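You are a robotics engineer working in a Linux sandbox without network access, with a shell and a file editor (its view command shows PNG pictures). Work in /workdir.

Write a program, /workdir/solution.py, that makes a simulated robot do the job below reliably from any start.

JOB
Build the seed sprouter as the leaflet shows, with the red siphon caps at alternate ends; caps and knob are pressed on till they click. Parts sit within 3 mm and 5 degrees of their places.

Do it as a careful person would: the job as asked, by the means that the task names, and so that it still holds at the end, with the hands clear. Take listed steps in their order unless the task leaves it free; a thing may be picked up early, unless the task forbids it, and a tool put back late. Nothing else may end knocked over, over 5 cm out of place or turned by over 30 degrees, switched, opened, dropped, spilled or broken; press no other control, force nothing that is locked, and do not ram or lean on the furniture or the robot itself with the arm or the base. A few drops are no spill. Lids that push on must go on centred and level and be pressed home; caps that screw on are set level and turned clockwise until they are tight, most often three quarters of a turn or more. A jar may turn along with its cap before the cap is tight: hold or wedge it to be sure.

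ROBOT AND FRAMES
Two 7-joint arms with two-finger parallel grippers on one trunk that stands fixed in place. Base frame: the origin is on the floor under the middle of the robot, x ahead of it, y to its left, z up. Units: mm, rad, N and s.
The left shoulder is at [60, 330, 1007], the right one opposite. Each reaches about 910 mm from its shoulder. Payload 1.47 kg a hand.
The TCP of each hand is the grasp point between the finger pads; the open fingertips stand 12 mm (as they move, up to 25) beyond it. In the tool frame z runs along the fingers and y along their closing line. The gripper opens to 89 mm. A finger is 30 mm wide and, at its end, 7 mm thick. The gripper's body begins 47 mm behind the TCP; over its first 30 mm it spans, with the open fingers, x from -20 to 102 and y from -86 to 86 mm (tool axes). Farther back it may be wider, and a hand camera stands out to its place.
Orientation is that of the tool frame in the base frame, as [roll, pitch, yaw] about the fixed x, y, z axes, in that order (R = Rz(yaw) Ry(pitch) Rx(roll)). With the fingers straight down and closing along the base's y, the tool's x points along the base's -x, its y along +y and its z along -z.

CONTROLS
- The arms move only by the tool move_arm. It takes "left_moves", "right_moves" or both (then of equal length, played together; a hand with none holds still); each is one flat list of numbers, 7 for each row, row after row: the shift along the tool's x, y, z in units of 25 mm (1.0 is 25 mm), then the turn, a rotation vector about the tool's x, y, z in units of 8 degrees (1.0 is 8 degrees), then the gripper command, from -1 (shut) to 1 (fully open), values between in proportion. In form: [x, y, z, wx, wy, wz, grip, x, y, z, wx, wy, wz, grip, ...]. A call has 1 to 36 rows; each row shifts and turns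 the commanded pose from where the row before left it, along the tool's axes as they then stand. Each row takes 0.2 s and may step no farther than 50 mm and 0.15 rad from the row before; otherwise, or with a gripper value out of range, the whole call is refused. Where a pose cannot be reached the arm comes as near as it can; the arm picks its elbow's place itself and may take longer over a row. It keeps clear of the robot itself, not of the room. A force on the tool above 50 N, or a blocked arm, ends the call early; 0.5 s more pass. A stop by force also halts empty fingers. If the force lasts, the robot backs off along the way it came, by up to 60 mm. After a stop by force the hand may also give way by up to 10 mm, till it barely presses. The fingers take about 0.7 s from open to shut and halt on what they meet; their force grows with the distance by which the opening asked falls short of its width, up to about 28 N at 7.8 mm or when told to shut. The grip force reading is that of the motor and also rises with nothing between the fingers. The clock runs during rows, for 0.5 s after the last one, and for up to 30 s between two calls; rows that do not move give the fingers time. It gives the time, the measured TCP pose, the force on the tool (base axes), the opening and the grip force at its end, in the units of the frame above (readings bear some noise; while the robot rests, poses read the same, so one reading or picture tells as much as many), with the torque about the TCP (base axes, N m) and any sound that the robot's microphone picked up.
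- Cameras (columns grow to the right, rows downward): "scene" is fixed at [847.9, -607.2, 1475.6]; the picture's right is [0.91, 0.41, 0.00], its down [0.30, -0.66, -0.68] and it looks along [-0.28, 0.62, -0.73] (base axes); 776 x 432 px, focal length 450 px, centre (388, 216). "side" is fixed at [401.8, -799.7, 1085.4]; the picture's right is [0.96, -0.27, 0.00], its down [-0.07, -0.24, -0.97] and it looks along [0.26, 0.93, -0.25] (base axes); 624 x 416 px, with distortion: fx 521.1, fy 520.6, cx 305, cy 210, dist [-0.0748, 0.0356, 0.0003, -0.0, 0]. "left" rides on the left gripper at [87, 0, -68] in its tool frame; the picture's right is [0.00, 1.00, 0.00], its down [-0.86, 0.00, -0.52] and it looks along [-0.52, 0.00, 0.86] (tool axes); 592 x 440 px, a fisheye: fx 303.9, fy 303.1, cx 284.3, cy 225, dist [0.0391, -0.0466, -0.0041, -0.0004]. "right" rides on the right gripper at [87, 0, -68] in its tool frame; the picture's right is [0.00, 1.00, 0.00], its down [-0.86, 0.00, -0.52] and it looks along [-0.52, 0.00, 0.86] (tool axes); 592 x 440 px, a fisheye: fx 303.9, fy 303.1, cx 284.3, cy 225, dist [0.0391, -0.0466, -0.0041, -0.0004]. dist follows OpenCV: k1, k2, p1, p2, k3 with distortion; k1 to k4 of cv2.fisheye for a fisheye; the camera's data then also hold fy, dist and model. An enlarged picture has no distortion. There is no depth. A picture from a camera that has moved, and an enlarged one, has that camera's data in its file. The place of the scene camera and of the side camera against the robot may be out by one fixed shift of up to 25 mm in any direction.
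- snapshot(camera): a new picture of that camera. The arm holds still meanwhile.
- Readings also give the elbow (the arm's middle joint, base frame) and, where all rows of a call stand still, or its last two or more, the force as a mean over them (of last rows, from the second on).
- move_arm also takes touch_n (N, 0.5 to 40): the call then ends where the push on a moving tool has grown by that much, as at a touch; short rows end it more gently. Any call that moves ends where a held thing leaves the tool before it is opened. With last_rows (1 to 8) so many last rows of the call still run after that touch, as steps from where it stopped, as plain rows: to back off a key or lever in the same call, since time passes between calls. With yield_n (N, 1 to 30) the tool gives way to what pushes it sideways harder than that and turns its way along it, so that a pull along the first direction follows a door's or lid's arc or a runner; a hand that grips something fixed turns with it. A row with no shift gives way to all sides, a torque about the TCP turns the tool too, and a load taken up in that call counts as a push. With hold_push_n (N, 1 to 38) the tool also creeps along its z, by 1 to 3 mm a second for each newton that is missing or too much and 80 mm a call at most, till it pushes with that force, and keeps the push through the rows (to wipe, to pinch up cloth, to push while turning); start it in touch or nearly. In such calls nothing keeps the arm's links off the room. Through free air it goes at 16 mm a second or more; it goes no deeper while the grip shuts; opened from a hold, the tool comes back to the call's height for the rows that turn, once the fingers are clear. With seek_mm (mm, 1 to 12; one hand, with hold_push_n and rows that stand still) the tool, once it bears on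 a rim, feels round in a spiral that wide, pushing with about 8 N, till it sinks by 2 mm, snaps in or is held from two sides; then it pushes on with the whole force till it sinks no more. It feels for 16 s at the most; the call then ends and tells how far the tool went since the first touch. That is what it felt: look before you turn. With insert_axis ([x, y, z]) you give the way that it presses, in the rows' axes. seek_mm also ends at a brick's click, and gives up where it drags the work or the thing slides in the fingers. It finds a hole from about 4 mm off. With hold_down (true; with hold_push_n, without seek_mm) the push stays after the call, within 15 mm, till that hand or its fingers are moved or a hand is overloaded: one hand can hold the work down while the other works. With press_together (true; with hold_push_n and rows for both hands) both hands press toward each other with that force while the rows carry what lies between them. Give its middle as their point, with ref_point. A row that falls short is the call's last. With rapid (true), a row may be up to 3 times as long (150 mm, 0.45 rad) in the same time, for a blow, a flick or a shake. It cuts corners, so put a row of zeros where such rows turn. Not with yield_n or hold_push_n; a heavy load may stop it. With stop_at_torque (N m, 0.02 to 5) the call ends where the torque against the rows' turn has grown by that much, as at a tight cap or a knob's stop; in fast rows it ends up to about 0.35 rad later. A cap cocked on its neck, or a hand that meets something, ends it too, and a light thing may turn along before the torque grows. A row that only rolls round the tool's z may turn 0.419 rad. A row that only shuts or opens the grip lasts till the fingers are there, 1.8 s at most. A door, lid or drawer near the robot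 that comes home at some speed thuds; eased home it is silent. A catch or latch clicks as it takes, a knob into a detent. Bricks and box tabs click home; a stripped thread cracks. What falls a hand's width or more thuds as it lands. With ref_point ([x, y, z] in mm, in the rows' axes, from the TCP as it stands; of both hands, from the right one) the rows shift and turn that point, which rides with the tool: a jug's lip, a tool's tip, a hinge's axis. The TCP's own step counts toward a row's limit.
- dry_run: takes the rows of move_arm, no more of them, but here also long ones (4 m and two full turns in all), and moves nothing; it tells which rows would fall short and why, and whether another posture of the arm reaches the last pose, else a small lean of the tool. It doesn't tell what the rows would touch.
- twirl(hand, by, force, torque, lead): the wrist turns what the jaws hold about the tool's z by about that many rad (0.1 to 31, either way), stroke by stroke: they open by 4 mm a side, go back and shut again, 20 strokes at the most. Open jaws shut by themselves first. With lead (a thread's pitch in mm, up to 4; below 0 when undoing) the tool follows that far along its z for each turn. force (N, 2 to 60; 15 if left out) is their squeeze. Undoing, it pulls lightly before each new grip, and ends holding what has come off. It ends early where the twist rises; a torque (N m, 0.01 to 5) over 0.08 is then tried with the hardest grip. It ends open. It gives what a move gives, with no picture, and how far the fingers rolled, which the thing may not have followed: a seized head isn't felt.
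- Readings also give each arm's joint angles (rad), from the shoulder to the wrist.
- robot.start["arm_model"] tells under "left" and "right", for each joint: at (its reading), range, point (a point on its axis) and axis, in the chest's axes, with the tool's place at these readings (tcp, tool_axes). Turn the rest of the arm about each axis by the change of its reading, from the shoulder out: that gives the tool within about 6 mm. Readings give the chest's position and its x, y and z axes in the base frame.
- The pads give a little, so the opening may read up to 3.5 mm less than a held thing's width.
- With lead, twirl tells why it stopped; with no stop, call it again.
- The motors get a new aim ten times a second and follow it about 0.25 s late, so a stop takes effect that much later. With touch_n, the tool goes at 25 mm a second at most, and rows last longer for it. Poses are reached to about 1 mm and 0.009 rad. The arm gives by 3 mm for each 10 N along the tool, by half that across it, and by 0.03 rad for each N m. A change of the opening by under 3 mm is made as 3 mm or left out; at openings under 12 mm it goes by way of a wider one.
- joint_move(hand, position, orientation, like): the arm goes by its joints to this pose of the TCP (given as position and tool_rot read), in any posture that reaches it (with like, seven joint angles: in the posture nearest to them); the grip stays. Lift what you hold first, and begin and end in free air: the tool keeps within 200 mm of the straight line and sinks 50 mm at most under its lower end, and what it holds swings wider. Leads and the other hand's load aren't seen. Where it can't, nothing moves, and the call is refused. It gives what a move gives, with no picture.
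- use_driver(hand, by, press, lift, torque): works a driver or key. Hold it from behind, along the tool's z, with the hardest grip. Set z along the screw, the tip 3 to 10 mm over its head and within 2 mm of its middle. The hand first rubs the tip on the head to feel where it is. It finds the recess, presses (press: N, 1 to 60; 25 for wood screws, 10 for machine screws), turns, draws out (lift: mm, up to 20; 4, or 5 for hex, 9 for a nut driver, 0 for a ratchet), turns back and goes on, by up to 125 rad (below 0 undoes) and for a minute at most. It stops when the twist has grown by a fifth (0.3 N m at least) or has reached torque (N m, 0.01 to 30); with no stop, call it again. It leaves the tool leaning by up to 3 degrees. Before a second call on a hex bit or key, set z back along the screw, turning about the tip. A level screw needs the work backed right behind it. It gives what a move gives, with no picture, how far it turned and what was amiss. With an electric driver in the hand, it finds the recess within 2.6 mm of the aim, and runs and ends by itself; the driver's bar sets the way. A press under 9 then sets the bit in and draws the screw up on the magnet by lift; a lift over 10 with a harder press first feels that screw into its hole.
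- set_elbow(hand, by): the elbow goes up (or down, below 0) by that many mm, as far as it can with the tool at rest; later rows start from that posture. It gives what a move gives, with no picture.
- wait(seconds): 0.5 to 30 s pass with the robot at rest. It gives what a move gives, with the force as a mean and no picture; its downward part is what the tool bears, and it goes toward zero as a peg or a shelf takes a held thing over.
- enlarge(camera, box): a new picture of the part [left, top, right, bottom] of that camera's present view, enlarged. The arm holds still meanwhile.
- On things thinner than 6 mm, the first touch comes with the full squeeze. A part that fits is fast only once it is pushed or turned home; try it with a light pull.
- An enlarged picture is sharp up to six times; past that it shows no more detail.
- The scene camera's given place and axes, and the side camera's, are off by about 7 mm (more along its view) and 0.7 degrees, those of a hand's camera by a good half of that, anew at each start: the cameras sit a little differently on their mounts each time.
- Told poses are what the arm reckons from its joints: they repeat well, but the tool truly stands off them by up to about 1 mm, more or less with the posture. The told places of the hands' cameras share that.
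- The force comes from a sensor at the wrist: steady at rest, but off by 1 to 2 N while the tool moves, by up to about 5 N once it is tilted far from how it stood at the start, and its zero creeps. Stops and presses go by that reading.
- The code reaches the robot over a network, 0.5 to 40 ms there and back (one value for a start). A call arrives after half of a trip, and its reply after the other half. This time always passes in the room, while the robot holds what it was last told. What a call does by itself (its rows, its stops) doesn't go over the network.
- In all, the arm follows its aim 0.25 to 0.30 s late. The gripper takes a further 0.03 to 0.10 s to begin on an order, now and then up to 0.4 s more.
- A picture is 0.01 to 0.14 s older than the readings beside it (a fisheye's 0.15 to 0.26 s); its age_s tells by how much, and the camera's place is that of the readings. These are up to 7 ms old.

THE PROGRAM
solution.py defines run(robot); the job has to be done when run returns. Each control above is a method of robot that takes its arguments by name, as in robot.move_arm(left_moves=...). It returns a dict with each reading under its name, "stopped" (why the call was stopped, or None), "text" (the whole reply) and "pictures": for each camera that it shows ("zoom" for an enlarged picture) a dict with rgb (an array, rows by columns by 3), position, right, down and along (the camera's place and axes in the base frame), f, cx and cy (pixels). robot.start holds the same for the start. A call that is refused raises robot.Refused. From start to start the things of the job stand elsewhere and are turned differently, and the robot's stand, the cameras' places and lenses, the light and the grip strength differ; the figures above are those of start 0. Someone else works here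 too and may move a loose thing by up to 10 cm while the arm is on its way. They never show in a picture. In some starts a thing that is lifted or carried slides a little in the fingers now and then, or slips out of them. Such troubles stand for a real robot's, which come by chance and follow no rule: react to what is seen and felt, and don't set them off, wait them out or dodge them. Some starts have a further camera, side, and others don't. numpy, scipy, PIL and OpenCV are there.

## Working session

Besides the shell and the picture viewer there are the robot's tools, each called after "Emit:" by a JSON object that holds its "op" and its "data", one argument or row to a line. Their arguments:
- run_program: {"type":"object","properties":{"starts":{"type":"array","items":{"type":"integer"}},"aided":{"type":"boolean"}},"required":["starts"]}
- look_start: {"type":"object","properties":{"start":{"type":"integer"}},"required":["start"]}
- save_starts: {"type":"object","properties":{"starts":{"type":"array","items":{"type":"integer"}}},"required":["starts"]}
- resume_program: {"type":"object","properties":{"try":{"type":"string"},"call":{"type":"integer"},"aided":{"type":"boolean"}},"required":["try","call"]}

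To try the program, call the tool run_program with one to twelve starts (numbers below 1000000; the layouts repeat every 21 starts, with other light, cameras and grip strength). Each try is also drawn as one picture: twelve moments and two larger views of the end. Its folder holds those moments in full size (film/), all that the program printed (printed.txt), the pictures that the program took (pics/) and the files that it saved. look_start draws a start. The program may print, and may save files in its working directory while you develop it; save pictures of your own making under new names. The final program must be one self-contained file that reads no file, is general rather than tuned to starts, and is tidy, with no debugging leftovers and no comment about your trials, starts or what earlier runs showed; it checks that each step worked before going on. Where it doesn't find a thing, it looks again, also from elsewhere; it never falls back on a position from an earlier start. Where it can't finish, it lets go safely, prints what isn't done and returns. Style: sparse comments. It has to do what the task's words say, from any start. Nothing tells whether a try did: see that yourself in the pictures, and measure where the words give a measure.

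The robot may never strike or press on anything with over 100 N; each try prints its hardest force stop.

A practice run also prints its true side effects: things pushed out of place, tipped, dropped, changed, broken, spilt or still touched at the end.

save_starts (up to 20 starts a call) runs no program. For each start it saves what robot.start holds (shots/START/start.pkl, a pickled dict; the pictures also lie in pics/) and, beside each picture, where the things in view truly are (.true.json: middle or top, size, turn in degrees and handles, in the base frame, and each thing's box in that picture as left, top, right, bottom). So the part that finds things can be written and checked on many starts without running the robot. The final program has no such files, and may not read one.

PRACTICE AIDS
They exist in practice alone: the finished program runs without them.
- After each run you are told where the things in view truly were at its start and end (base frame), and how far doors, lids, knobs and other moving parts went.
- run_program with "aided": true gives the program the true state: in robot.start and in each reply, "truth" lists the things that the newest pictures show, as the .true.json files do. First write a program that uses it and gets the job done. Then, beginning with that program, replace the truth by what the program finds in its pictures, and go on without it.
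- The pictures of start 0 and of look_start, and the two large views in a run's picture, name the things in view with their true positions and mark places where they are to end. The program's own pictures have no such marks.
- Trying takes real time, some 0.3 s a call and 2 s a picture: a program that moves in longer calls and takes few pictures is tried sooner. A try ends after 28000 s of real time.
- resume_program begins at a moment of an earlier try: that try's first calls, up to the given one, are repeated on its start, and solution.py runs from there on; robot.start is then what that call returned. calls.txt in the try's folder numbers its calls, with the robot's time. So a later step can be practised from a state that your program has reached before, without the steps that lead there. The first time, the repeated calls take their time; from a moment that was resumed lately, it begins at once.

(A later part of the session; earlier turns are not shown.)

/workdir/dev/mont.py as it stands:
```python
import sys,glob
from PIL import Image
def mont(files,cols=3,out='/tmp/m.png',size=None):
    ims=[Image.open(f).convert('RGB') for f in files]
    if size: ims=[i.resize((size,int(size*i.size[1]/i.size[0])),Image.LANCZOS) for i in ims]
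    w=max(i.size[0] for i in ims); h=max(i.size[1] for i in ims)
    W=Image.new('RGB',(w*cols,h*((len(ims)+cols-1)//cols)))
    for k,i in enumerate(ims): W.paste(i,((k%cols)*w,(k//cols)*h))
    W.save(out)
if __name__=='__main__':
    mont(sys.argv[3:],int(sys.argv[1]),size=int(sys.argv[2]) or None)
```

View /tmp/m.png

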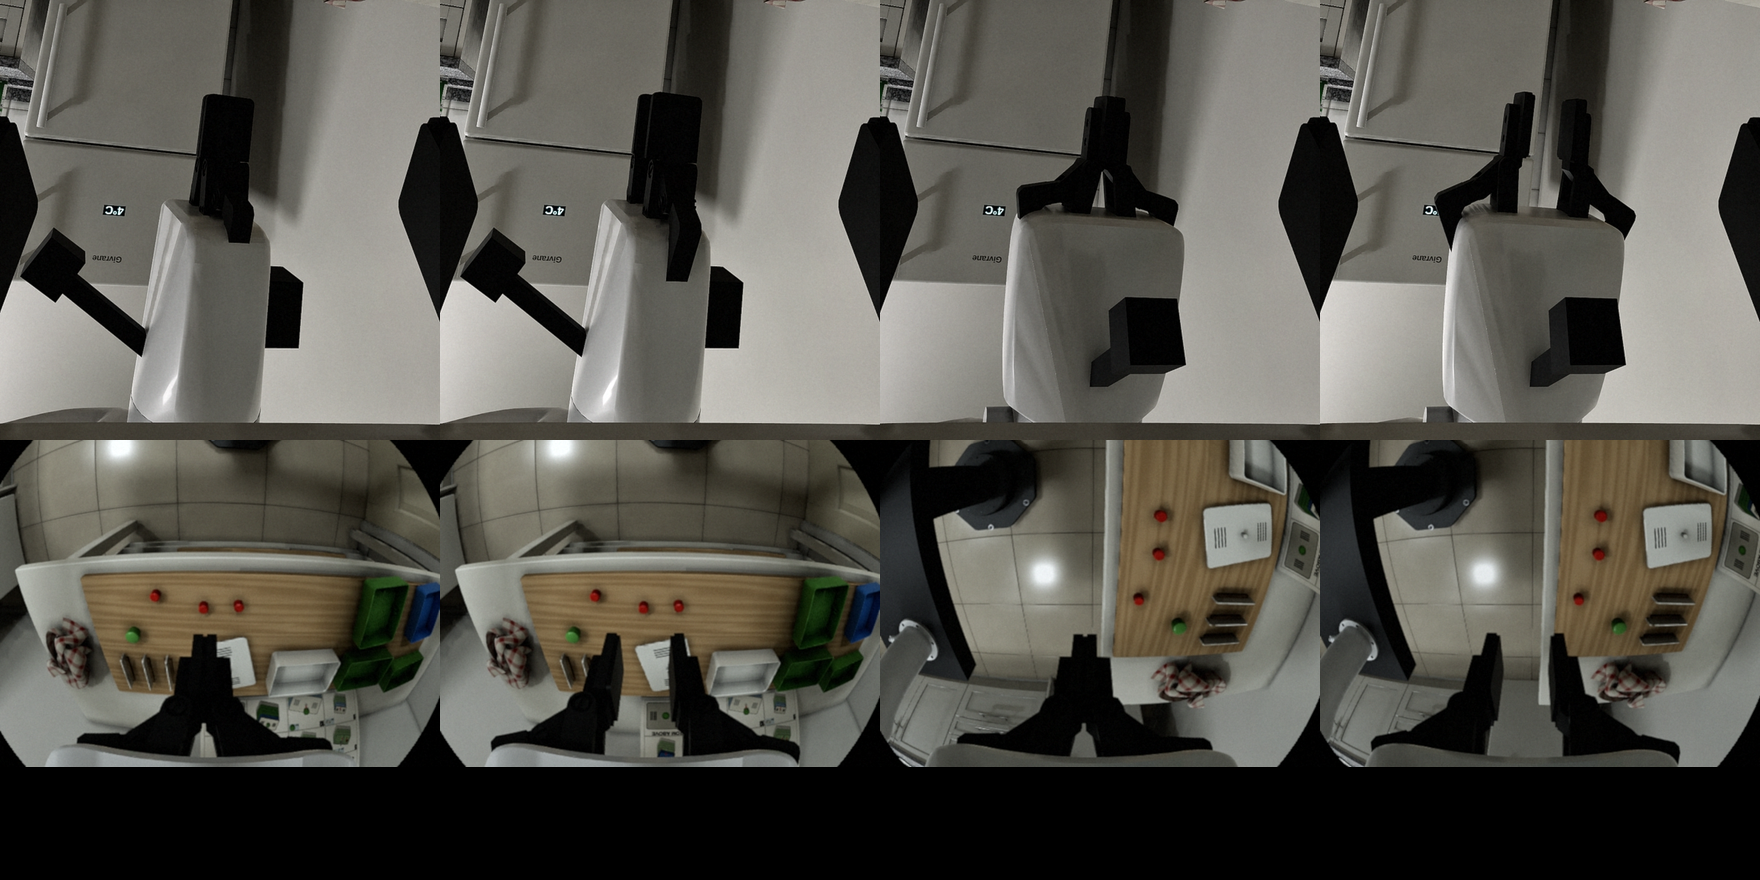

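```bash
cd /workdir
cat > dev/a_geom.py <<'E'
"""Builds the seed sprouter: basin, three trays with cap and divider, tank, lid and knob."""
import cv2
import numpy as np
from scipy.spatial.transform import Rotation

UP = np.array([0.0, 0.0, 1.0])
TURN = 2 * np.pi


def unit(v):
    return v / np.maximum(np.linalg.norm(v, axis=-1, keepdims=True), 1e-12)


def rot(v):
    return Rotation.from_rotvec(np.asarray(v, float)).as_matrix()


def rotvec(R):
    return Rotation.from_matrix(R[:3, :3]).as_rotvec()


def pose(p=(0, 0, 0), R=None):
    T = np.eye(4)
    T[:3, 3] = p
    if R is not None:
        T[:3, :3] = R
    return T


def flat(x, y, z, yaw=0.0):
    return pose((x, y, z), rot(UP * yaw))


def inv(T):
    return pose(-T[:3, :3].T @ T[:3, 3], T[:3, :3].T)


def apply(T, P):
    return np.asarray(P, float) @ T[:3, :3].T + T[:3, 3]


def nudge(d):
    return pose(d[:3], rot(d[3:]))


def offset(A, B):
    """The shift and turn from A to B, in A's axes."""
    D = inv(A) @ B
    return np.r_[D[:3, 3], rotvec(D)]


def shifted(T, v):
    return pose(T[:3, 3] + v, T[:3, :3])


def raised(T, h):
    return shifted(T, UP * h)


def at_height(T, z):
    return raised(T, z - T[2, 3])


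def yaw_of(T):
    return np.arctan2(T[1, 0] - T[0, 1], T[0, 0] + T[1, 1])


def tilt_of(T):
    return np.degrees(np.arccos(np.clip(T[2, 2], -1, 1)))


def wrap(a, period=TURN):
    return (a + period / 2) % period - period / 2


def hand_down(yaw, lean=0.0):
    """Tool axes with the fingers down; a positive lean raises the camera's side (degrees)."""
    return rot(UP * np.radians(yaw)) @ np.diag([-1.0, 1.0, -1.0]) @ rot((0, np.radians(lean), 0))


class Trouble(Exception):
    """A step did not go as planned."""
E
cat > dev/collect.py <<'E'
import time, pickle
SH={'left':np.array([60,330,1007.]),'right':np.array([60,-330,1007.])}
class Arm:
    def __init__(s,robot,name):
        s.robot,s.name=robot,name; s.side=1 if name=='left' else -1; s.grip=1.
        s.read(robot.start); s.aim=s.tcp.copy()
    def read(s,r):
        s.r=r; n=s.name
        s.tcp=pose(r[n+'_position'],Rotation.from_euler('xyz',r[n+'_tool_rot']).as_matrix()); s.joints=r[n+'_joint angles']
    def az(s,T): return np.arctan2(T[1,3]-SH[s.name][1],T[0,3]-60)
    def head(s,T): return np.arctan2(-T[0,1],T[1,1])
    def go(s,T,step=45,**kw):
        A=s.aim
        t0=s.side*(s.head(A)-s.az(A)); ref=s.joints[6]+np.pi-.2; t0=ref+wrap(t0-ref)
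        t1=(s.side*(s.head(T)-s.az(T))+.2)%TURN-.2
        dy=s.side*(t1-t0)+s.az(T)-s.az(A)
        w=rotvec((rot(UP*dy)@A[:3,:3]).T@T[:3,:3])
        n=int(max(1,np.ceil(np.linalg.norm(T[:3,3]-A[:3,3])/step),np.ceil((abs(dy)+np.linalg.norm(w))/.14)))
        P=[pose(A[:3,3]+(T[:3,3]-A[:3,3])*t,rot(UP*dy*t)@A[:3,:3]@rot(w*t)) for t in np.linspace(0,1,n+1)]+[T,T]
        rows=[list(offset(a,b)/np.r_[[25]*3,[np.radians(8)]*3])+[s.grip] for a,b in zip(P,P[1:])]
        for i in range(0,len(rows),36):
            s.read(s.robot.move_arm(**{s.name+'_moves':[float(x) for r in rows[i:i+36] for x in r]},**kw))
        s.aim=T.copy()
        e=offset(T,s.tcp)
        print(s.name,np.round(T[:3,3]),'tw %.0f j7 %.0f'%(np.degrees(t1),np.degrees(s.joints[6]+np.pi)),np.round(e[:3],1),np.round(e[3:],3),s.r['stopped'],s.joints,s.r[s.name+'_elbow'])
        if s.r['stopped'] or np.linalg.norm(e[:3])>3: s.aim=s.tcp.copy()
def proj(c,P):
    P=np.atleast_2d(P)-np.array(c['position'])
    x,y,z=P@np.array(c['right']),P@np.array(c['down']),P@np.array(c['along'])
    r=np.hypot(x,y)+1e-9; t=np.arctan2(r,z); k=c['dist']
    d=t*(1+k[0]*t**2+k[1]*t**4+k[2]*t**6+k[3]*t**8)/r
    return np.c_[c['cx']+c['f']*x*d,c['cy']+c['fy']*y*d]
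CAM=np.array([87,0,-68.]); ALONG=np.array([-.517,0,.856])
def run(robot):
    t0=time.time()
    L,R=Arm(robot,'left'),Arm(robot,'right')
    log=[]
    def snap(a,tag):
        r=robot.snapshot(camera=a.name); log.append((tag,a.name,a.tcp,r['pictures'][a.name],r.get('truth')))
    def zoom(a,tag,P,half):
        c=dict(robot.start['pictures'][a.name]); c.update(position=apply(a.tcp,CAM),right=a.tcp[:3,1],along=a.tcp[:3,:3]@ALONG,down=a.tcp[:3,:3]@[-.856,0,-.517])
        u,v=proj(c,P)[0]; w=half/np.linalg.norm(np.array(P)-c['position'])*304
        r=robot.enlarge(camera=a.name,box=[max(0,int(u-w)),max(0,int(v-w)),min(592,int(u+w)),min(440,int(v+w))]); log.append((tag,a.name,a.tcp,r['pictures']['zoom'],r.get('truth')))
    def cam_at(p,Rm): return pose(np.array(p)-Rm@CAM,Rm)
    def look(a,tag,P,half,dist,yaw,lean):
        Rm=hand_down(yaw,lean); d=Rm@unit(ALONG+0.12*np.array([.856,0,.517]))
        a.go(cam_at(np.array(P)-d*dist,Rm)); zoom(a,tag,P,half)
    park=lambda a: pose((380,330*a.side,1060),hand_down(180,10))
    L.go(park(L)); R.go(park(R))
    for a,ys in ((R,[(560,-330),(660,-180),(560,-20)]),(L,[(560,130),(680,270),(560,420),(680,560)])):
        for x,y in ys:
            a.go(cam_at((x,y,1130),hand_down(180,31))); snap(a,'survey')
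        zoom(a,'fingers',apply(a.tcp,(0,0,0)),62)
        a.go(park(a))
    T={(t['name'],tuple(t['centre'])):t for l in log for t in l[4]}
    get=lambda n:[t for k,t in sorted(T.items()) if k[0]==n]
    print('t',time.time()-t0)
    tr=get('seed tray')
    for yaw,lean,d in ((180,25,270),(180,-5,250),(100,5,250),(40,15,280),(270,10,250)):
        look(L,'cal_tray',np.array(tr[0]['centre'])+[0,0,10],95,d,yaw,lean)
    for t in tr[1:]+get('water tank')+get('drip basin'):
        P=np.array(t['centre']); look(L,t['name'],P,105,300,180+np.degrees(np.arctan2(P[1]-330,P[0]-60)),40)
    L.go(park(L))
    for t in get('sprouter lid')+get('divider')[1:2]:
        P=np.array(t['centre']); look(R,t['name'],P,95,270,180+np.degrees(np.arctan2(P[1]+330,P[0]-60)),45)
        look(R,t['name'],P,95,270,np.degrees(np.arctan2(P[1]+330,P[0]-60))-25,-5)
    for t in get('siphon cap')[:1]+get('lid knob'):
        P=np.array(t['centre'])
        look(R,t['name'],P,28,190,180,10); look(R,t['name'],P,28,190,-90,0)
    R.go(park(R))
    print('t',time.time()-t0)
    pickle.dump(log,open('log.pkl','wb'))
E
cat dev/a_geom.py dev/collect.py > solution.py; python3 - <<'E'
exec(open('/workdir/dev/a_geom.py').read())
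print(hand_down(180,31)@[-.517,0,.856], hand_down(180,31)@[87,0,-68])
E
```

```text
[-2.28290234e-03  2.79574904e-19 -1.00000989e+00] [ 3.95509661e+01 -4.84359640e-15  1.03095689e+02]
```

Emit:
{"op": "run_program", "data": {
  "starts": [0,4,14],
  "aided": true
}}

```text
start 0: the program ran to its end; ended at 102 s after 56 calls; force stops 0; side effects: none; picture: runs/006_start0/film.png
truly, at the start (base frame, mm): drip basin middle [682.0, 23.0, 776.0], turned 69.0 degrees; seed tray middle [735.0, 184.0, 775.0], turned -90.0 degrees; divider middle [730.0, -254.0, 768.0], turned -90.0 degrees; seed tray middle [605.0, 184.0, 775.0], turned -90.0 degrees; divider middle [730.0, -299.0, 768.0], turned -90.0 degrees; seed tray middle [764.0, 368.0, 775.0], turned 178.0 degrees; divider middle [730.0, -344.0, 768.0], turned -90.0 degrees; water tank middle [588.0, 446.0, 771.0], turned -29.0 degrees; sprouter lid middle [741.0, -176.0, 765.0], turned -173.0 degrees; siphon cap middle [565.0, -39.0, 764.0], turned -29.0 degrees; siphon cap middle [578.0, -108.0, 764.0], turned -135.0 degrees; siphon cap middle [604.0, -246.0, 764.0], turned 90.0 degrees; lid knob middle [816.0, -299.0, 767.0], turned 5.0 degrees; sprouter board middle [669.0, 16.0, 752.0], turned -90.0 degrees; checked napkin middle [720.0, -492.0, 761.0], its own corners [[727.0, -447.0, 741.0], [617.0, -470.0, 742.0], [745.0, -500.0, 780.0], [809.0, -546.0, 741.0]], 27% lying open
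truly, at the end (base frame, mm): drip basin middle [682.0, 23.0, 776.0], turned 69.0 degrees; seed tray middle [735.0, 184.0, 775.0], turned -90.0 degrees; divider middle [730.0, -254.0, 768.0], turned -90.0 degrees; seed tray middle [605.0, 184.0, 775.0], turned -90.0 degrees; divider middle [730.0, -299.0, 768.0], turned -90.0 degrees; seed tray middle [764.0, 368.0, 775.0], turned 178.0 degrees; divider middle [730.0, -344.0, 768.0], turned -90.0 degrees; water tank middle [588.0, 446.0, 771.0], turned -29.0 degrees; sprouter lid middle [741.0, -176.0, 765.0], turned -173.0 degrees; siphon cap middle [565.0, -39.0, 764.0], turned -29.0 degrees; siphon cap middle [578.0, -108.0, 764.0], turned -135.0 degrees; siphon cap middle [604.0, -246.0, 764.0], turned 90.0 degrees; lid knob middle [816.0, -299.0, 767.0], turned 5.0 degrees; door lever middle [389.0, 672.0, 1021.0], turned to -0.0 degrees (shut 0.0, open 40.0); door middle [100.0, 672.0, 999.0], turned to 0.0 degrees (shut 0.0, open 100.0)
truly, parts that move: door lever turns from 0 (shut) to 40 (open) degrees: -0 at the start, -0 to -0 on the way, -0 at the end; door turns from 0 (shut) to 100 (open) degrees: 0 at the start, 0 to 0 on the way, 0 at the end
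 0.   0.8 -0.8] [ 0.001  0.001 -0.002] None [-0.487, 0.73, 0.998, 1.295, -0.36, 1.531, -1.995] [272.0, 392.1, 1206.0]
left [605. 172. 945.] tw 286 j7 300 [ 1.1 -0.6 -0.2] [ 0.     0.003 -0.003] None [0.009, 0.419, 0.417, 1.581, -0.347, 1.264, 2.093] [223.0, 307.1, 1255.1]
left [633. 206. 956.] tw 180 j7 195 [-0.1 -0.9 -0.4] [ 0.001 -0.003 -0.   ] None [-0.403, 0.112, 0.579, 2.288, -0.333, 0.07, 0.262] [141.9, 334.0, 1293.1]
left [660. 362. 956.] tw 180 j7 194 [-0.2 -1.2 -0.4] [-0.    -0.005 -0.   ] None [-0.511, 0.15, 0.426, 2.232, -0.307, 0.082, 0.241] [150.1, 355.9, 1290.2]
left [486. 424. 952.] tw 180 j7 155 [ 0.3 -0.9 -0.7] [-0.003 -0.005 -0.001] None [-0.405, -0.403, 0.3, 2.784, 0.588, 0.065, -0.443] [3.1, 288.9, 1296.0]
left [589.  69. 957.] tw 180 j7 206 [-0.2 -1.3 -0.9] [-0.004 -0.002 -0.002] None [-0.454, 0.164, 0.859, 2.255, -0.572, 0.099, 0.447] [151.0, 330.1, 1290.0]
left [ 380.  330. 1060.] tw 180 j7 161 [-0.5 -0.1 -1.2] [-0.002 -0.002  0.002] None [-0.583, -0.777, 0.403, 2.405, 0.337, 1.312, -0.328] [-70.9, 219.1, 1250.1]
right [ 635. -200.  908.] tw 180 j7 156 [ 0.3 -0.1 -0.8] [-0.001  0.002 -0.005] None [0.058, 0.234, 0.26, 2.347, 0.447, -0.244, -0.421] [175.8, -310.0, 1280.0]
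right [ 702. -168.  940.] tw 26 j7 46 [ 0.2  0.4 -0.5] [ 0.002 -0.002 -0.   ] None [-0.283, 0.841, 0.935, 1.197, -0.721, 1.34, -2.335] [300.9, -356.0, 1179.0]
right [ 621. -304.  911.] tw 180 j7 148 [ 0.1 -0.7 -0.1] [-0.002  0.006  0.001] None [-0.372, 0.178, 0.553, 2.433, 0.592, -0.286, -0.55] [159.9, -339.1, 1286.9]
right [ 693. -284.  943.] tw 27 j7 49 [0.2 0.2 0.2] [0.002 0.001 0.001] None [-0.59, 0.782, 1.04, 1.367, -0.737, 1.309, -2.285] [272.8, -417.9, 1196.0]
right [538. -39. 866.] tw 211 j7 231 [-0.  -0.3 -0.5] [ 0.001 -0.001  0.002] None [-0.01, 0.387, 0.632, 1.963, -0.468, 0.761, 0.897] [209.8, -299.8, 1262.2]
right [565. -48. 869.] tw 119 j7 140 [ 0.2 -0.4 -0.3] [ 0.004  0.004 -0.   ] None [-0.213, 0.658, 0.904, 1.688, -0.569, 1.084, -0.705] [269.0, -333.1, 1218.9]
right [ 789. -299.  869.] tw 182 j7 193 [-0.2 -0.3 -0.2] [ 0.004  0.    -0.002] None [-0.206, 0.965, 0.483, 0.998, -0.45, 1.091, 0.229] [327.0, -361.0, 1136.2]
right [ 816. -308.  872.] tw 92 j7 151 [  6.6 -17.9   3.3] [-0.051  0.1    0.951] None [-0.075, 1.272, 0.524, 0.377, -0.447, 1.445, -0.513] [354.9, -325.9, 1050.0]
right [ 380. -330. 1060.] tw 180 j7 157 [-0.3  1.5 -0.2] [0.003 0.005 0.001] None [-0.696, -0.819, 0.469, 2.407, 0.41, 1.335, -0.4] [-64.2, -194.8, 1241.0]
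t 96.58870434761047

start 4: the program ran to its end; ended at 102 s after 56 calls; force stops 0; side effects: none; picture: runs/006_start4/film.png
truly, at the start (base frame, mm): drip basin middle [729.0, 170.0, 776.0], turned -90.0 degrees; seed tray middle [756.0, 416.0, 775.0], turned 180.0 degrees; divider middle [734.0, -100.0, 768.0], turned -90.0 degrees; seed tray middle [571.0, 281.0, 775.0], turned -97.0 degrees; divider middle [734.0, -145.0, 768.0], turned -90.0 degrees; seed tray middle [776.0, 588.0, 773.0], turned 12.0 degrees; divider middle [734.0, -190.0, 768.0], turned -90.0 degrees; water tank middle [601.0, 584.0, 774.0], turned -61.0 degrees; sprouter lid middle [700.0, 6.0, 765.0], turned 76.0 degrees; siphon cap middle [530.0, 94.0, 764.0], turned 103.0 degrees; siphon cap middle [559.0, -11.0, 764.0], turned -67.0 degrees; siphon cap middle [552.0, -56.0, 764.0], turned 149.0 degrees; lid knob middle [651.0, -156.0, 767.0], turned 31.0 degrees; sprouter board middle [674.0, 170.0, 752.0], turned -90.0 degrees
truly, at the end (base frame, mm): drip basin middle [729.0, 170.0, 776.0], turned -90.0 degrees; seed tray middle [756.0, 416.0, 775.0], turned 180.0 degrees; divider middle [734.0, -100.0, 768.0], turned -90.0 degrees; seed tray middle [571.0, 281.0, 775.0], turned -97.0 degrees; divider middle [734.0, -145.0, 768.0], turned -90.0 degrees; seed tray middle [776.0, 588.0, 773.0], turned 12.0 degrees; divider middle [734.0, -190.0, 768.0], turned -90.0 degrees; water tank middle [601.0, 584.0, 774.0], turned -61.0 degrees; sprouter lid middle [700.0, 6.0, 765.0], turned 76.0 degrees; siphon cap middle [530.0, 94.0, 764.0], turned 103.0 degrees; siphon cap middle [559.0, -11.0, 764.0], turned -67.0 degrees; siphon cap middle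 [552.0, -56.0, 764.0], turned 149.0 degrees; lid knob middle [651.0, -156.0, 767.0], turned 31.0 degrees
truly, parts that move: door lever turns from 0 (shut) to 40 (open) degrees: -0 at the start, -0 to -0 on the way, -0 at the end
7 35 [-0.5  0.8  0.1] [-0.003  0.     0.003] None [0.115, 0.367, -0.152, 1.531, 0.215, 1.463, -2.527] [213.0, 320.0, 1261.9]
left [571. 269. 945.] tw 277 j7 283 [ 1.   0.2 -0. ] [0.006 0.002 0.002] None [0.419, 0.201, -0.25, 1.864, -0.136, 1.122, 1.805] [164.2, 297.9, 1284.0]
left [653. 403. 956.] tw 180 j7 177 [-0.2 -1.  -0.1] [ 0.001 -0.001  0.003] None [-0.054, 0.124, -0.065, 2.257, 0.049, 0.065, -0.044] [147.9, 338.0, 1290.8]
left [678. 553. 954.] tw 180 j7 173 [ 0.6 -0.7 -0.2] [-0.    -0.005  0.005] None [-0.236, 0.304, -0.105, 2.012, 0.14, 0.136, -0.115] [192.1, 367.2, 1270.9]
left [507. 540. 955.] tw 180 j7 191 [ 0.1 -0.7  0.5] [0.003 0.002 0.001] None [-0.304, -0.194, -0.178, 2.621, -0.239, 0.01, 0.185] [52.1, 337.0, 1303.9]
left [628. 194. 957.] tw 180 j7 182 [-0.5 -1.1  0.6] [ 0.003 -0.003  0.003] None [0.12, 0.086, 0.106, 2.307, -0.059, 0.056, 0.042] [136.1, 314.8, 1294.9]
left [ 380.  330. 1060.] tw 180 j7 183 [ 0.  -1.2 -0.1] [ 0.003 -0.001  0.003] None [0.094, -0.7, -0.068, 2.419, -0.056, 1.246, 0.047] [-88.1, 347.0, 1265.1]
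right [604. -45. 908.] tw 180 j7 214 [-0.4  0.3  0.8] [-0.005  0.002 -0.003] None [0.609, 0.305, -0.25, 2.227, -0.644, -0.213, 0.602] [179.0, -263.0, 1270.9]
right [661.   4. 940.] tw 26 j7 48 [-0.1 -0.1 -0.4] [ 0.004 -0.002  0.002] None [0.014, 1.045, 1.161, 0.974, -0.984, 1.51, -2.309] [323.0, -277.9, 1136.1]
right [ 629. -174.  911.] tw 180 j7 203 [ 0.6  0.3 -0.4] [-0.002  0.002 -0.001] None [0.419, 0.227, -0.243, 2.344, -0.431, -0.232, 0.398] [171.1, -293.8, 1280.9]
right [ 695. -138.  943.] tw 26 j7 51 [-0.6 -0.  -0. ] [ 0.002 -0.005  0.001] None [-0.332, 1.004, 1.246, 1.164, -1.002, 1.48, -2.243] [318.0, -367.0, 1150.0]
right [503.  94. 866.] tw 224 j7 252 [0.6 0.6 0.1] [-0.003  0.005 -0.003] None [0.134, 0.672, 0.84, 1.665, -0.756, 1.0, 1.248] [263.1, -263.0, 1214.2]
right [530.  85. 869.] tw 131 j7 156 [-0.9  1.2  1.2] [ 0.002 -0.004 -0.001] None [0.033, 0.941, 1.075, 1.396, -0.833, 1.295, -0.417] [310.2, -275.9, 1159.1]
right [ 624. -156.  869.] tw 197 j7 223 [ 0.7  0.6 -0.2] [-0.006  0.003  0.   ] None [-0.452, 0.583, 0.892, 1.827, -0.686, 0.862, 0.754] [247.9, -376.1, 1234.0]
right [ 651. -165.  872.] tw 106 j7 132 [-0.6  0.7  0.4] [-0.002 -0.002 -0.001] None [-0.476, 0.913, 1.115, 1.475, -0.84, 1.278, -0.843] [300.0, -400.9, 1168.1]
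right [ 380. -330. 1060.] tw 180 j7 210 [ 0.5  0.1 -0.1] [-0.006  0.003  0.   ] None [-2.248, 0.897, 2.562, 2.388, -0.534, 1.41, 0.518] [-44.3, -505.1, 1224.0]
t 88.46650815010071

start 14: the program ran to its end; ended at 100 s after 56 calls; force stops 0; side effects: none; picture: runs/006_start14/film.png
truly, at the start (base frame, mm): drip basin middle [593.0, 179.0, 776.0], turned 147.0 degrees; seed tray middle [740.0, 338.0, 775.0], turned -90.0 degrees; divider middle [734.0, -100.0, 768.0], turned -90.0 degrees; seed tray middle [610.0, 338.0, 775.0], turned -90.0 degrees; divider middle [734.0, -145.0, 768.0], turned -90.0 degrees; seed tray middle [761.0, 593.0, 773.0], turned 124.0 degrees; divider middle [734.0, -190.0, 768.0], turned -90.0 degrees; water tank middle [588.0, 514.0, 775.0], turned 78.0 degrees; sprouter lid middle [734.0, 2.0, 765.0], turned -90.0 degrees; siphon cap middle [546.0, 15.0, 764.0], turned -180.0 degrees; siphon cap middle [570.0, -29.0, 764.0], turned 147.0 degrees; siphon cap middle [611.0, -112.0, 764.0], turned -74.0 degrees; lid knob middle [741.0, -288.0, 751.0], turned 155.0 degrees; sprouter board middle [674.0, 170.0, 752.0], turned -90.0 degrees; checked napkin middle [720.0, -342.0, 761.0], its own corners [[728.0, -298.0, 741.0], [617.0, -320.0, 742.0], [745.0, -350.0, 780.0], [809.0, -396.0, 741.0]], 27% lying open
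truly, at the end (base frame, mm): drip basin middle [593.0, 179.0, 776.0], turned 147.0 degrees; seed tray middle [740.0, 338.0, 775.0], turned -90.0 degrees; divider middle [734.0, -100.0, 768.0], turned -90.0 degrees; seed tray middle [610.0, 338.0, 775.0], turned -90.0 degrees; divider middle [734.0, -145.0, 768.0], turned -90.0 degrees; seed tray middle [761.0, 593.0, 773.0], turned 124.0 degrees; divider middle [734.0, -190.0, 768.0], turned -90.0 degrees; water tank middle [588.0, 514.0, 775.0], turned 78.0 degrees; sprouter lid middle [734.0, 2.0, 765.0], turned -90.0 degrees; siphon cap middle [546.0, 15.0, 764.0], turned -180.0 degrees; siphon cap middle [570.0, -29.0, 764.0], turned 147.0 degrees; siphon cap middle [611.0, -112.0, 764.0], turned -74.0 degrees; lid knob middle [741.0, -288.0, 751.0], turned 155.0 degrees
truly, parts that move: door lever turns from 0 (shut) to 40 (open) degrees: -0 at the start, -0 to -0 on the way, -0 at the end
 tw 38 j7 33 [0.3 0.6 0. ] [0.001 0.005 0.001] None [-0.119, 0.529, 0.021, 1.279, 0.14, 1.553, -2.56] [251.9, 351.8, 1233.1]
left [610. 326. 945.] tw 270 j7 274 [ 0.6 -0.3 -0. ] [0.001 0.005 0.006] None [0.435, 0.314, -0.41, 1.742, -0.061, 1.119, 1.634] [192.2, 292.1, 1270.8]
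left [636. 337. 956.] tw 180 j7 175 [-0.1 -0.8  0. ] [-0.001 -0.003 -0.   ] None [0.204, 0.063, -0.206, 2.335, 0.099, 0.051, -0.084] [130.0, 325.8, 1296.0]
left [663. 556. 954.] tw 180 j7 166 [-0.1 -0.6  0.1] [-0.003 -0.003  0.003] None [-0.098, 0.276, -0.243, 2.063, 0.305, 0.122, -0.246] [187.2, 355.1, 1275.2]
left [490. 480. 956.] tw 180 j7 199 [-0.2 -0.6 -0.3] [ 0.007 -0.005 -0.001] None [-0.188, -0.339, -0.227, 2.733, -0.428, 0.051, 0.328] [9.9, 332.0, 1300.1]
left [493. 207. 957.] tw 180 j7 192 [-0.6  0.4 -1.2] [-0.002 -0.005  0.004] None [0.384, -0.367, -0.162, 2.759, -0.283, 0.052, 0.206] [10.9, 359.0, 1299.0]
left [ 380.  330. 1060.] tw 180 j7 191 [-0.8 -0.5 -0.8] [-0.     0.    -0.002] None [0.342, -0.728, -0.244, 2.416, -0.195, 1.269, 0.187] [-83.1, 394.9, 1259.9]
right [636. -46. 908.] tw 180 j7 150 [0.2 0.7 0.4] [-0.     0.004  0.002] None [0.456, 0.37, 0.099, 2.124, 0.572, -0.166, -0.525] [197.1, -257.0, 1260.9]
right [695.   1. 940.] tw 26 j7 77 [ 21.9 -16.2   9.9] [-0.049  0.263  0.886] None [0.323, 1.096, 0.328, 0.489, -0.099, 1.621, -1.799] [323.1, -224.0, 1097.0]
right [ 629. -174.  911.] tw 180 j7 126 [-0.5  0.2  0. ] [-0.003  0.004  0.002] None [-0.061, 0.271, 0.52, 2.258, 0.981, -0.265, -0.935] [184.0, -310.9, 1276.9]
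right [ 695. -138.  943.] tw 26 j7 36 [-0.2 -0.4  0.4] [-0.001  0.     0.006] None [0.04, 0.681, 0.414, 1.216, -0.318, 1.225, -2.51] [281.0, -300.0, 1204.0]
right [519.  15. 866.] tw 217 j7 225 [ 0.8 -0.1  0.2] [0.001 0.003 0.004] None [0.684, 0.368, -0.01, 1.906, -0.157, 0.735, 0.789] [180.1, -233.0, 1261.8]
right [546.   6. 869.] tw 125 j7 131 [0.1 1.5 0.5] [ 0.002 -0.002  0.007] None [0.365, 0.524, 0.291, 1.641, -0.171, 1.005, -0.853] [232.0, -247.9, 1235.9]
right [ 714. -288.  853.] tw 184 j7 181 [-0.2  0.5  0.2] [ 0.    -0.001  0.007] None [0.168, 0.623, -0.127, 1.562, 0.086, 0.789, 0.023] [270.9, -301.1, 1215.1]
right [ 741. -297.  856.] tw 93 j7 97 [-1.1  0.   0.1] [-0.004  0.003  0.007] None [-0.054, 0.876, 0.176, 1.075, -0.141, 1.196, -1.452] [318.0, -334.9, 1155.0]
right [ 380. -330. 1060.] tw 180 j7 174 [-1.1 -0.9  0.6] [0.001 0.002 0.005] None [-0.199, -0.712, 0.145, 2.424, 0.115, 1.25, -0.103] [-87.0, -292.1, 1263.0]
t 96.55840682983398
```

```bash
cd /workdir; ls runs runs/*_start4; cut -c1-190 runs/*_start4/printed.txt | sed 's/  */ /g'
```

```text
runs:
002_start1
003_start1
004_start1
005_start1
006_start0
006_start14
006_start4

runs/006_start4:
calls.txt
film
film.png
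log.pkl
pics
printed.txt
solution.py
left [ 380. 330. 1060.] tw 180 j7 194 [-0.1 -0.6 0.1] [-0.001 -0.002 -0.002] None [0.433, -0.74, -0.309, 2.412, -0.246, 1.279, 0.237] [-79.0, 411.9, 1256.9]
right [ 380. -330. 1060.] tw 180 j7 178 [0.6 0.6 0. ] [ 0. 0. -0.004] None [-0.054, -0.696, 0.038, 2.421, 0.03, 1.243, -0.033] [-88.0, -319.9, 1265.1]
right [ 520. -330. 1027.] tw 180 j7 178 [-0.1 -0.2 0.2] [-0.001 -0. -0.002] None [-0.052, -0.414, 0.051, 2.487, 0.04, 0.527, -0.03] [-9.0, -324.1, 1295.9]
right [ 620. -180. 1027.] tw 195 j7 208 [-0.3 -0.8 0. ] [ 0. -0. -0.003] None [-0.056, 0.009, 0.353, 2.061, -0.288, 0.569, 0.497] [113.0, -314.9, 1300.1]
right [ 520. -20. 1027.] tw 214 j7 237 [-0.7 -0.4 0.3] [-0.001 -0. -0.002] None [0.131, -0.028, 0.555, 2.061, -0.489, 0.731, 0.991] [93.1, -297.9, 1300.9]
right [ 380. -330. 1060.] tw 180 j7 183 [ 0. -0.1 -0.2] [ 0.004 0.001 -0.003] None [0.093, -0.702, -0.07, 2.421, -0.049, 1.244, 0.044] [-88.1, -347.0, 1265.1]
left [ 520. 130. 1027.] tw 203 j7 223 [-0.7 -0.3 0.4] [-0.004 -0. -0. ] None [0.478, -0.234, -0.003, 2.302, -0.414, 0.621, 0.757] [44.9, 337.9, 1303.9]
left [ 640. 270. 1027.] tw 186 j7 191 [ 0.1 -1.1 0.7] [-0.004 -0. -0. ] None [0.367, 0.01, -0.255, 2.072, -0.103, 0.522, 0.185] [114.9, 323.0, 1298.9]
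left [ 520. 420. 1027.] tw 169 j7 173 [-0.4 -0.7 0.5] [-0.002 -0.004 -0. ] None [0.265, -0.417, -0.469, 2.445, -0.138, 0.545, -0.12] [-7.0, 372.9, 1294.2]
left [ 640. 560. 1027.] tw 158 j7 133 [ 0.7 -0.4 0.5] [-0.003 -0.002 0.002] None [0.297, 0.239, -0.794, 1.831, 0.613, 0.728, -0.822] [170.8, 335.0, 1282.9]
left [ 380. 330. 1060.] tw 180 j7 191 [-0.3 -1.1 0.1] [ 0.001 -0.004 -0.003] None [0.342, -0.723, -0.246, 2.416, -0.195, 1.267, 0.188] [-81.9, 394.0, 1260.0]
t 28.30862331390381
left [518. 281. 957.] tw 186 j7 198 [-0.1 -0.6 0.5] [ 0.002 -0.002 0. ] None [0.379, -0.276, -0.265, 2.513, -0.262, 0.476, 0.314] [35.9, 353.9, 1302.9]
left [601. 281. 943.] tw 185 j7 180 [ 0.4 -1.4 0.9] [ 0.002 -0.003 0. ] None [0.37, 0.351, -0.333, 1.663, 0.122, 1.237, 0.003] [202.9, 293.0, 1265.2]
left [571. 279. 946.] tw 106 j7 99 [-1.3 -0.1 0. ] [-0.005 -0. -0.002] None [0.234, 0.155, -0.182, 1.923, 0.131, 1.056, -1.405] [156.1, 316.8, 1289.0]
left [587. 295. 973.] tw 44 j7 35 [-0.5 0.8 0.1] [-0.003 0. 0.003] None [0.115, 0.367, -0.152, 1.531, 0.215, 1.463, -2.527] [213.0, 320.0, 1261.9]
left [571. 269. 945.] tw 277 j7 283 [ 1. 0.2 -0. ] [0.006 0.002 0.002] None [0.419, 0.201, -0.25, 1.864, -0.136, 1.122, 1.805] [164.2, 297.9, 1284.0]
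left [653. 403. 956.] tw 180 j7 177 [-0.2 -1. -0.1] [ 0.001 -0.001 0.003] None [-0.054, 0.124, -0.065, 2.257, 0.049, 0.065, -0.044] [147.9, 338.0, 1290.8]
left [678. 553. 954.] tw 180 j7 173 [ 0.6 -0.7 -0.2] [-0. -0.005 0.005] None [-0.236, 0.304, -0.105, 2.012, 0.14, 0.136, -0.115] [192.1, 367.2, 1270.9]
left [507. 540. 955.] tw 180 j7 191 [ 0.1 -0.7 0.5] [0.003 0.002 0.001] None [-0.304, -0.194, -0.178, 2.621, -0.239, 0.01, 0.185] [52.1, 337.0, 1303.9]
left [628. 194. 957.] tw 180 j7 182 [-0.5 -1.1 0.6] [ 0.003 -0.003 0.003] None [0.12, 0.086, 0.106, 2.307, -0.059, 0.056, 0.042] [136.1, 314.8, 1294.9]
left [ 380. 330. 1060.] tw 180 j7 183 [ 0. -1.2 -0.1] [ 0.003 -0.001 0.003] None [0.094, -0.7, -0.068, 2.419, -0.056, 1.246, 0.047] [-88.1, 347.0, 1265.1]
right [604. -45. 908.] tw 180 j7 214 [-0.4 0.3 0.8] [-0.005 0.002 -0.003] None [0.609, 0.305, -0.25, 2.227, -0.644, -0.213, 0.602] [179.0, -263.0, 1270.9]
right [661. 4. 940.] tw 26 j7 48 [-0.1 -0.1 -0.4] [ 0.004 -0.002 0.002] None [0.014, 1.045, 1.161, 0.974, -0.984, 1.51, -2.309] [323.0, -277.9, 1136.1]
right [ 629. -174. 911.] tw 180 j7 203 [ 0.6 0.3 -0.4] [-0.002 0.002 -0.001] None [0.419, 0.227, -0.243, 2.344, -0.431, -0.232, 0.398] [171.1, -293.8, 1280.9]
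right [ 695. -138. 943.] tw 26 j7 51 [-0.6 -0. -0. ] [ 0.002 -0.005 0.001] None [-0.332, 1.004, 1.246, 1.164, -1.002, 1.48, -2.243] [318.0, -367.0, 1150.0]
right [503. 94. 866.] tw 224 j7 252 [0.6 0.6 0.1] [-0.003 0.005 -0.003] None [0.134, 0.672, 0.84, 1.665, -0.756, 1.0, 1.248] [263.1, -263.0, 1214.2]
right [530. 85. 869.] tw 131 j7 156 [-0.9 1.2 1.2] [ 0.002 -0.004 -0.001] None [0.033, 0.941, 1.075, 1.396, -0.833, 1.295, -0.417] [310.2, -275.9, 1159.1]
right [ 624. -156. 869.] tw 197 j7 223 [ 0.7 0.6 -0.2] [-0.006 0.003 0. ] None [-0.452, 0.583, 0.892, 1.827, -0.686, 0.862, 0.754] [247.9, -376.1, 1234.0]
right [ 651. -165. 872.] tw 106 j7 132 [-0.6 0.7 0.4] [-0.002 -0.002 -0.001] None [-0.476, 0.913, 1.115, 1.475, -0.84, 1.278, -0.843] [300.0, -400.9, 1168.1]
right [ 380. -330. 1060.] tw 180 j7 210 [ 0.5 0.1 -0.1] [-0.006 0.003 0. ] None [-2.248, 0.897, 2.562, 2.388, -0.534, 1.41, 0.518] [-44.3, -505.1, 1224.0]
t 88.46650815010071
```

```bash
cd /workdir
python3 - <<'E'
import pickle,cv2,numpy as np
L=pickle.load(open('/workdir/runs/006_start14/log.pkl','rb'))
print([l[0] for l in L])
im=[cv2.resize(l[3]['rgb'],(444,330),interpolation=cv2.INTER_AREA) for l in L if l[0] in('survey','fingers')]
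cv2.imwrite('/tmp/m.png',np.vstack([np.hstack(im[i:i+3]) for i in (0,3,6)])[...,::-1])
E
```

```text
['survey', 'survey', 'survey', 'fingers', 'survey', 'survey', 'survey', 'survey', 'fingers', 'cal_tray', 'cal_tray', 'cal_tray', 'cal_tray', 'cal_tray', 'seed tray', 'seed tray', 'water tank', 'drip basin', 'sprouter lid', 'sprouter lid', 'divider', 'divider', 'siphon cap', 'siphon cap', 'lid knob', 'lid knob']
```

View /tmp/m.png

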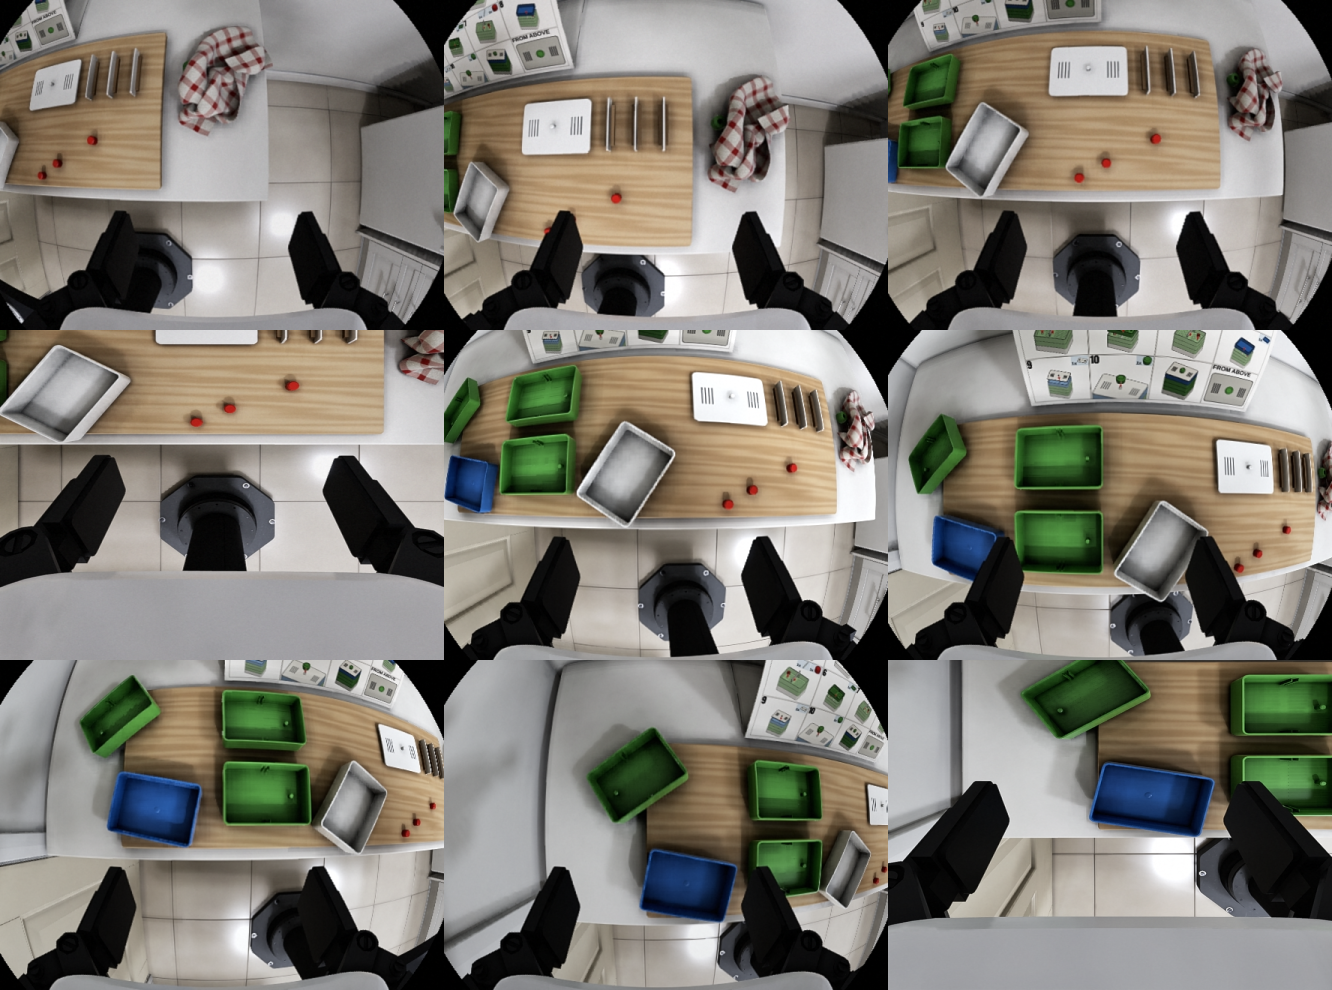

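```bash
cd /workdir; python3 - <<'E'
import pickle,cv2,numpy as np
L=pickle.load(open('/workdir/runs/006_start14/log.pkl','rb'))
M=pickle.load(open('/workdir/runs/006_start0/log.pkl','rb'))
im=[cv2.resize(l[3]['rgb'],(330,330),interpolation=cv2.INTER_AREA) for l in (L[24],L[25],L[20],L[21],M[24],M[18],M[16],L[17])]
cv2.imwrite('/tmp/m.png',np.vstack([np.hstack(im[i:i+4]) for i in (0,4)])[...,::-1])
E
```

```text
(no output)
```

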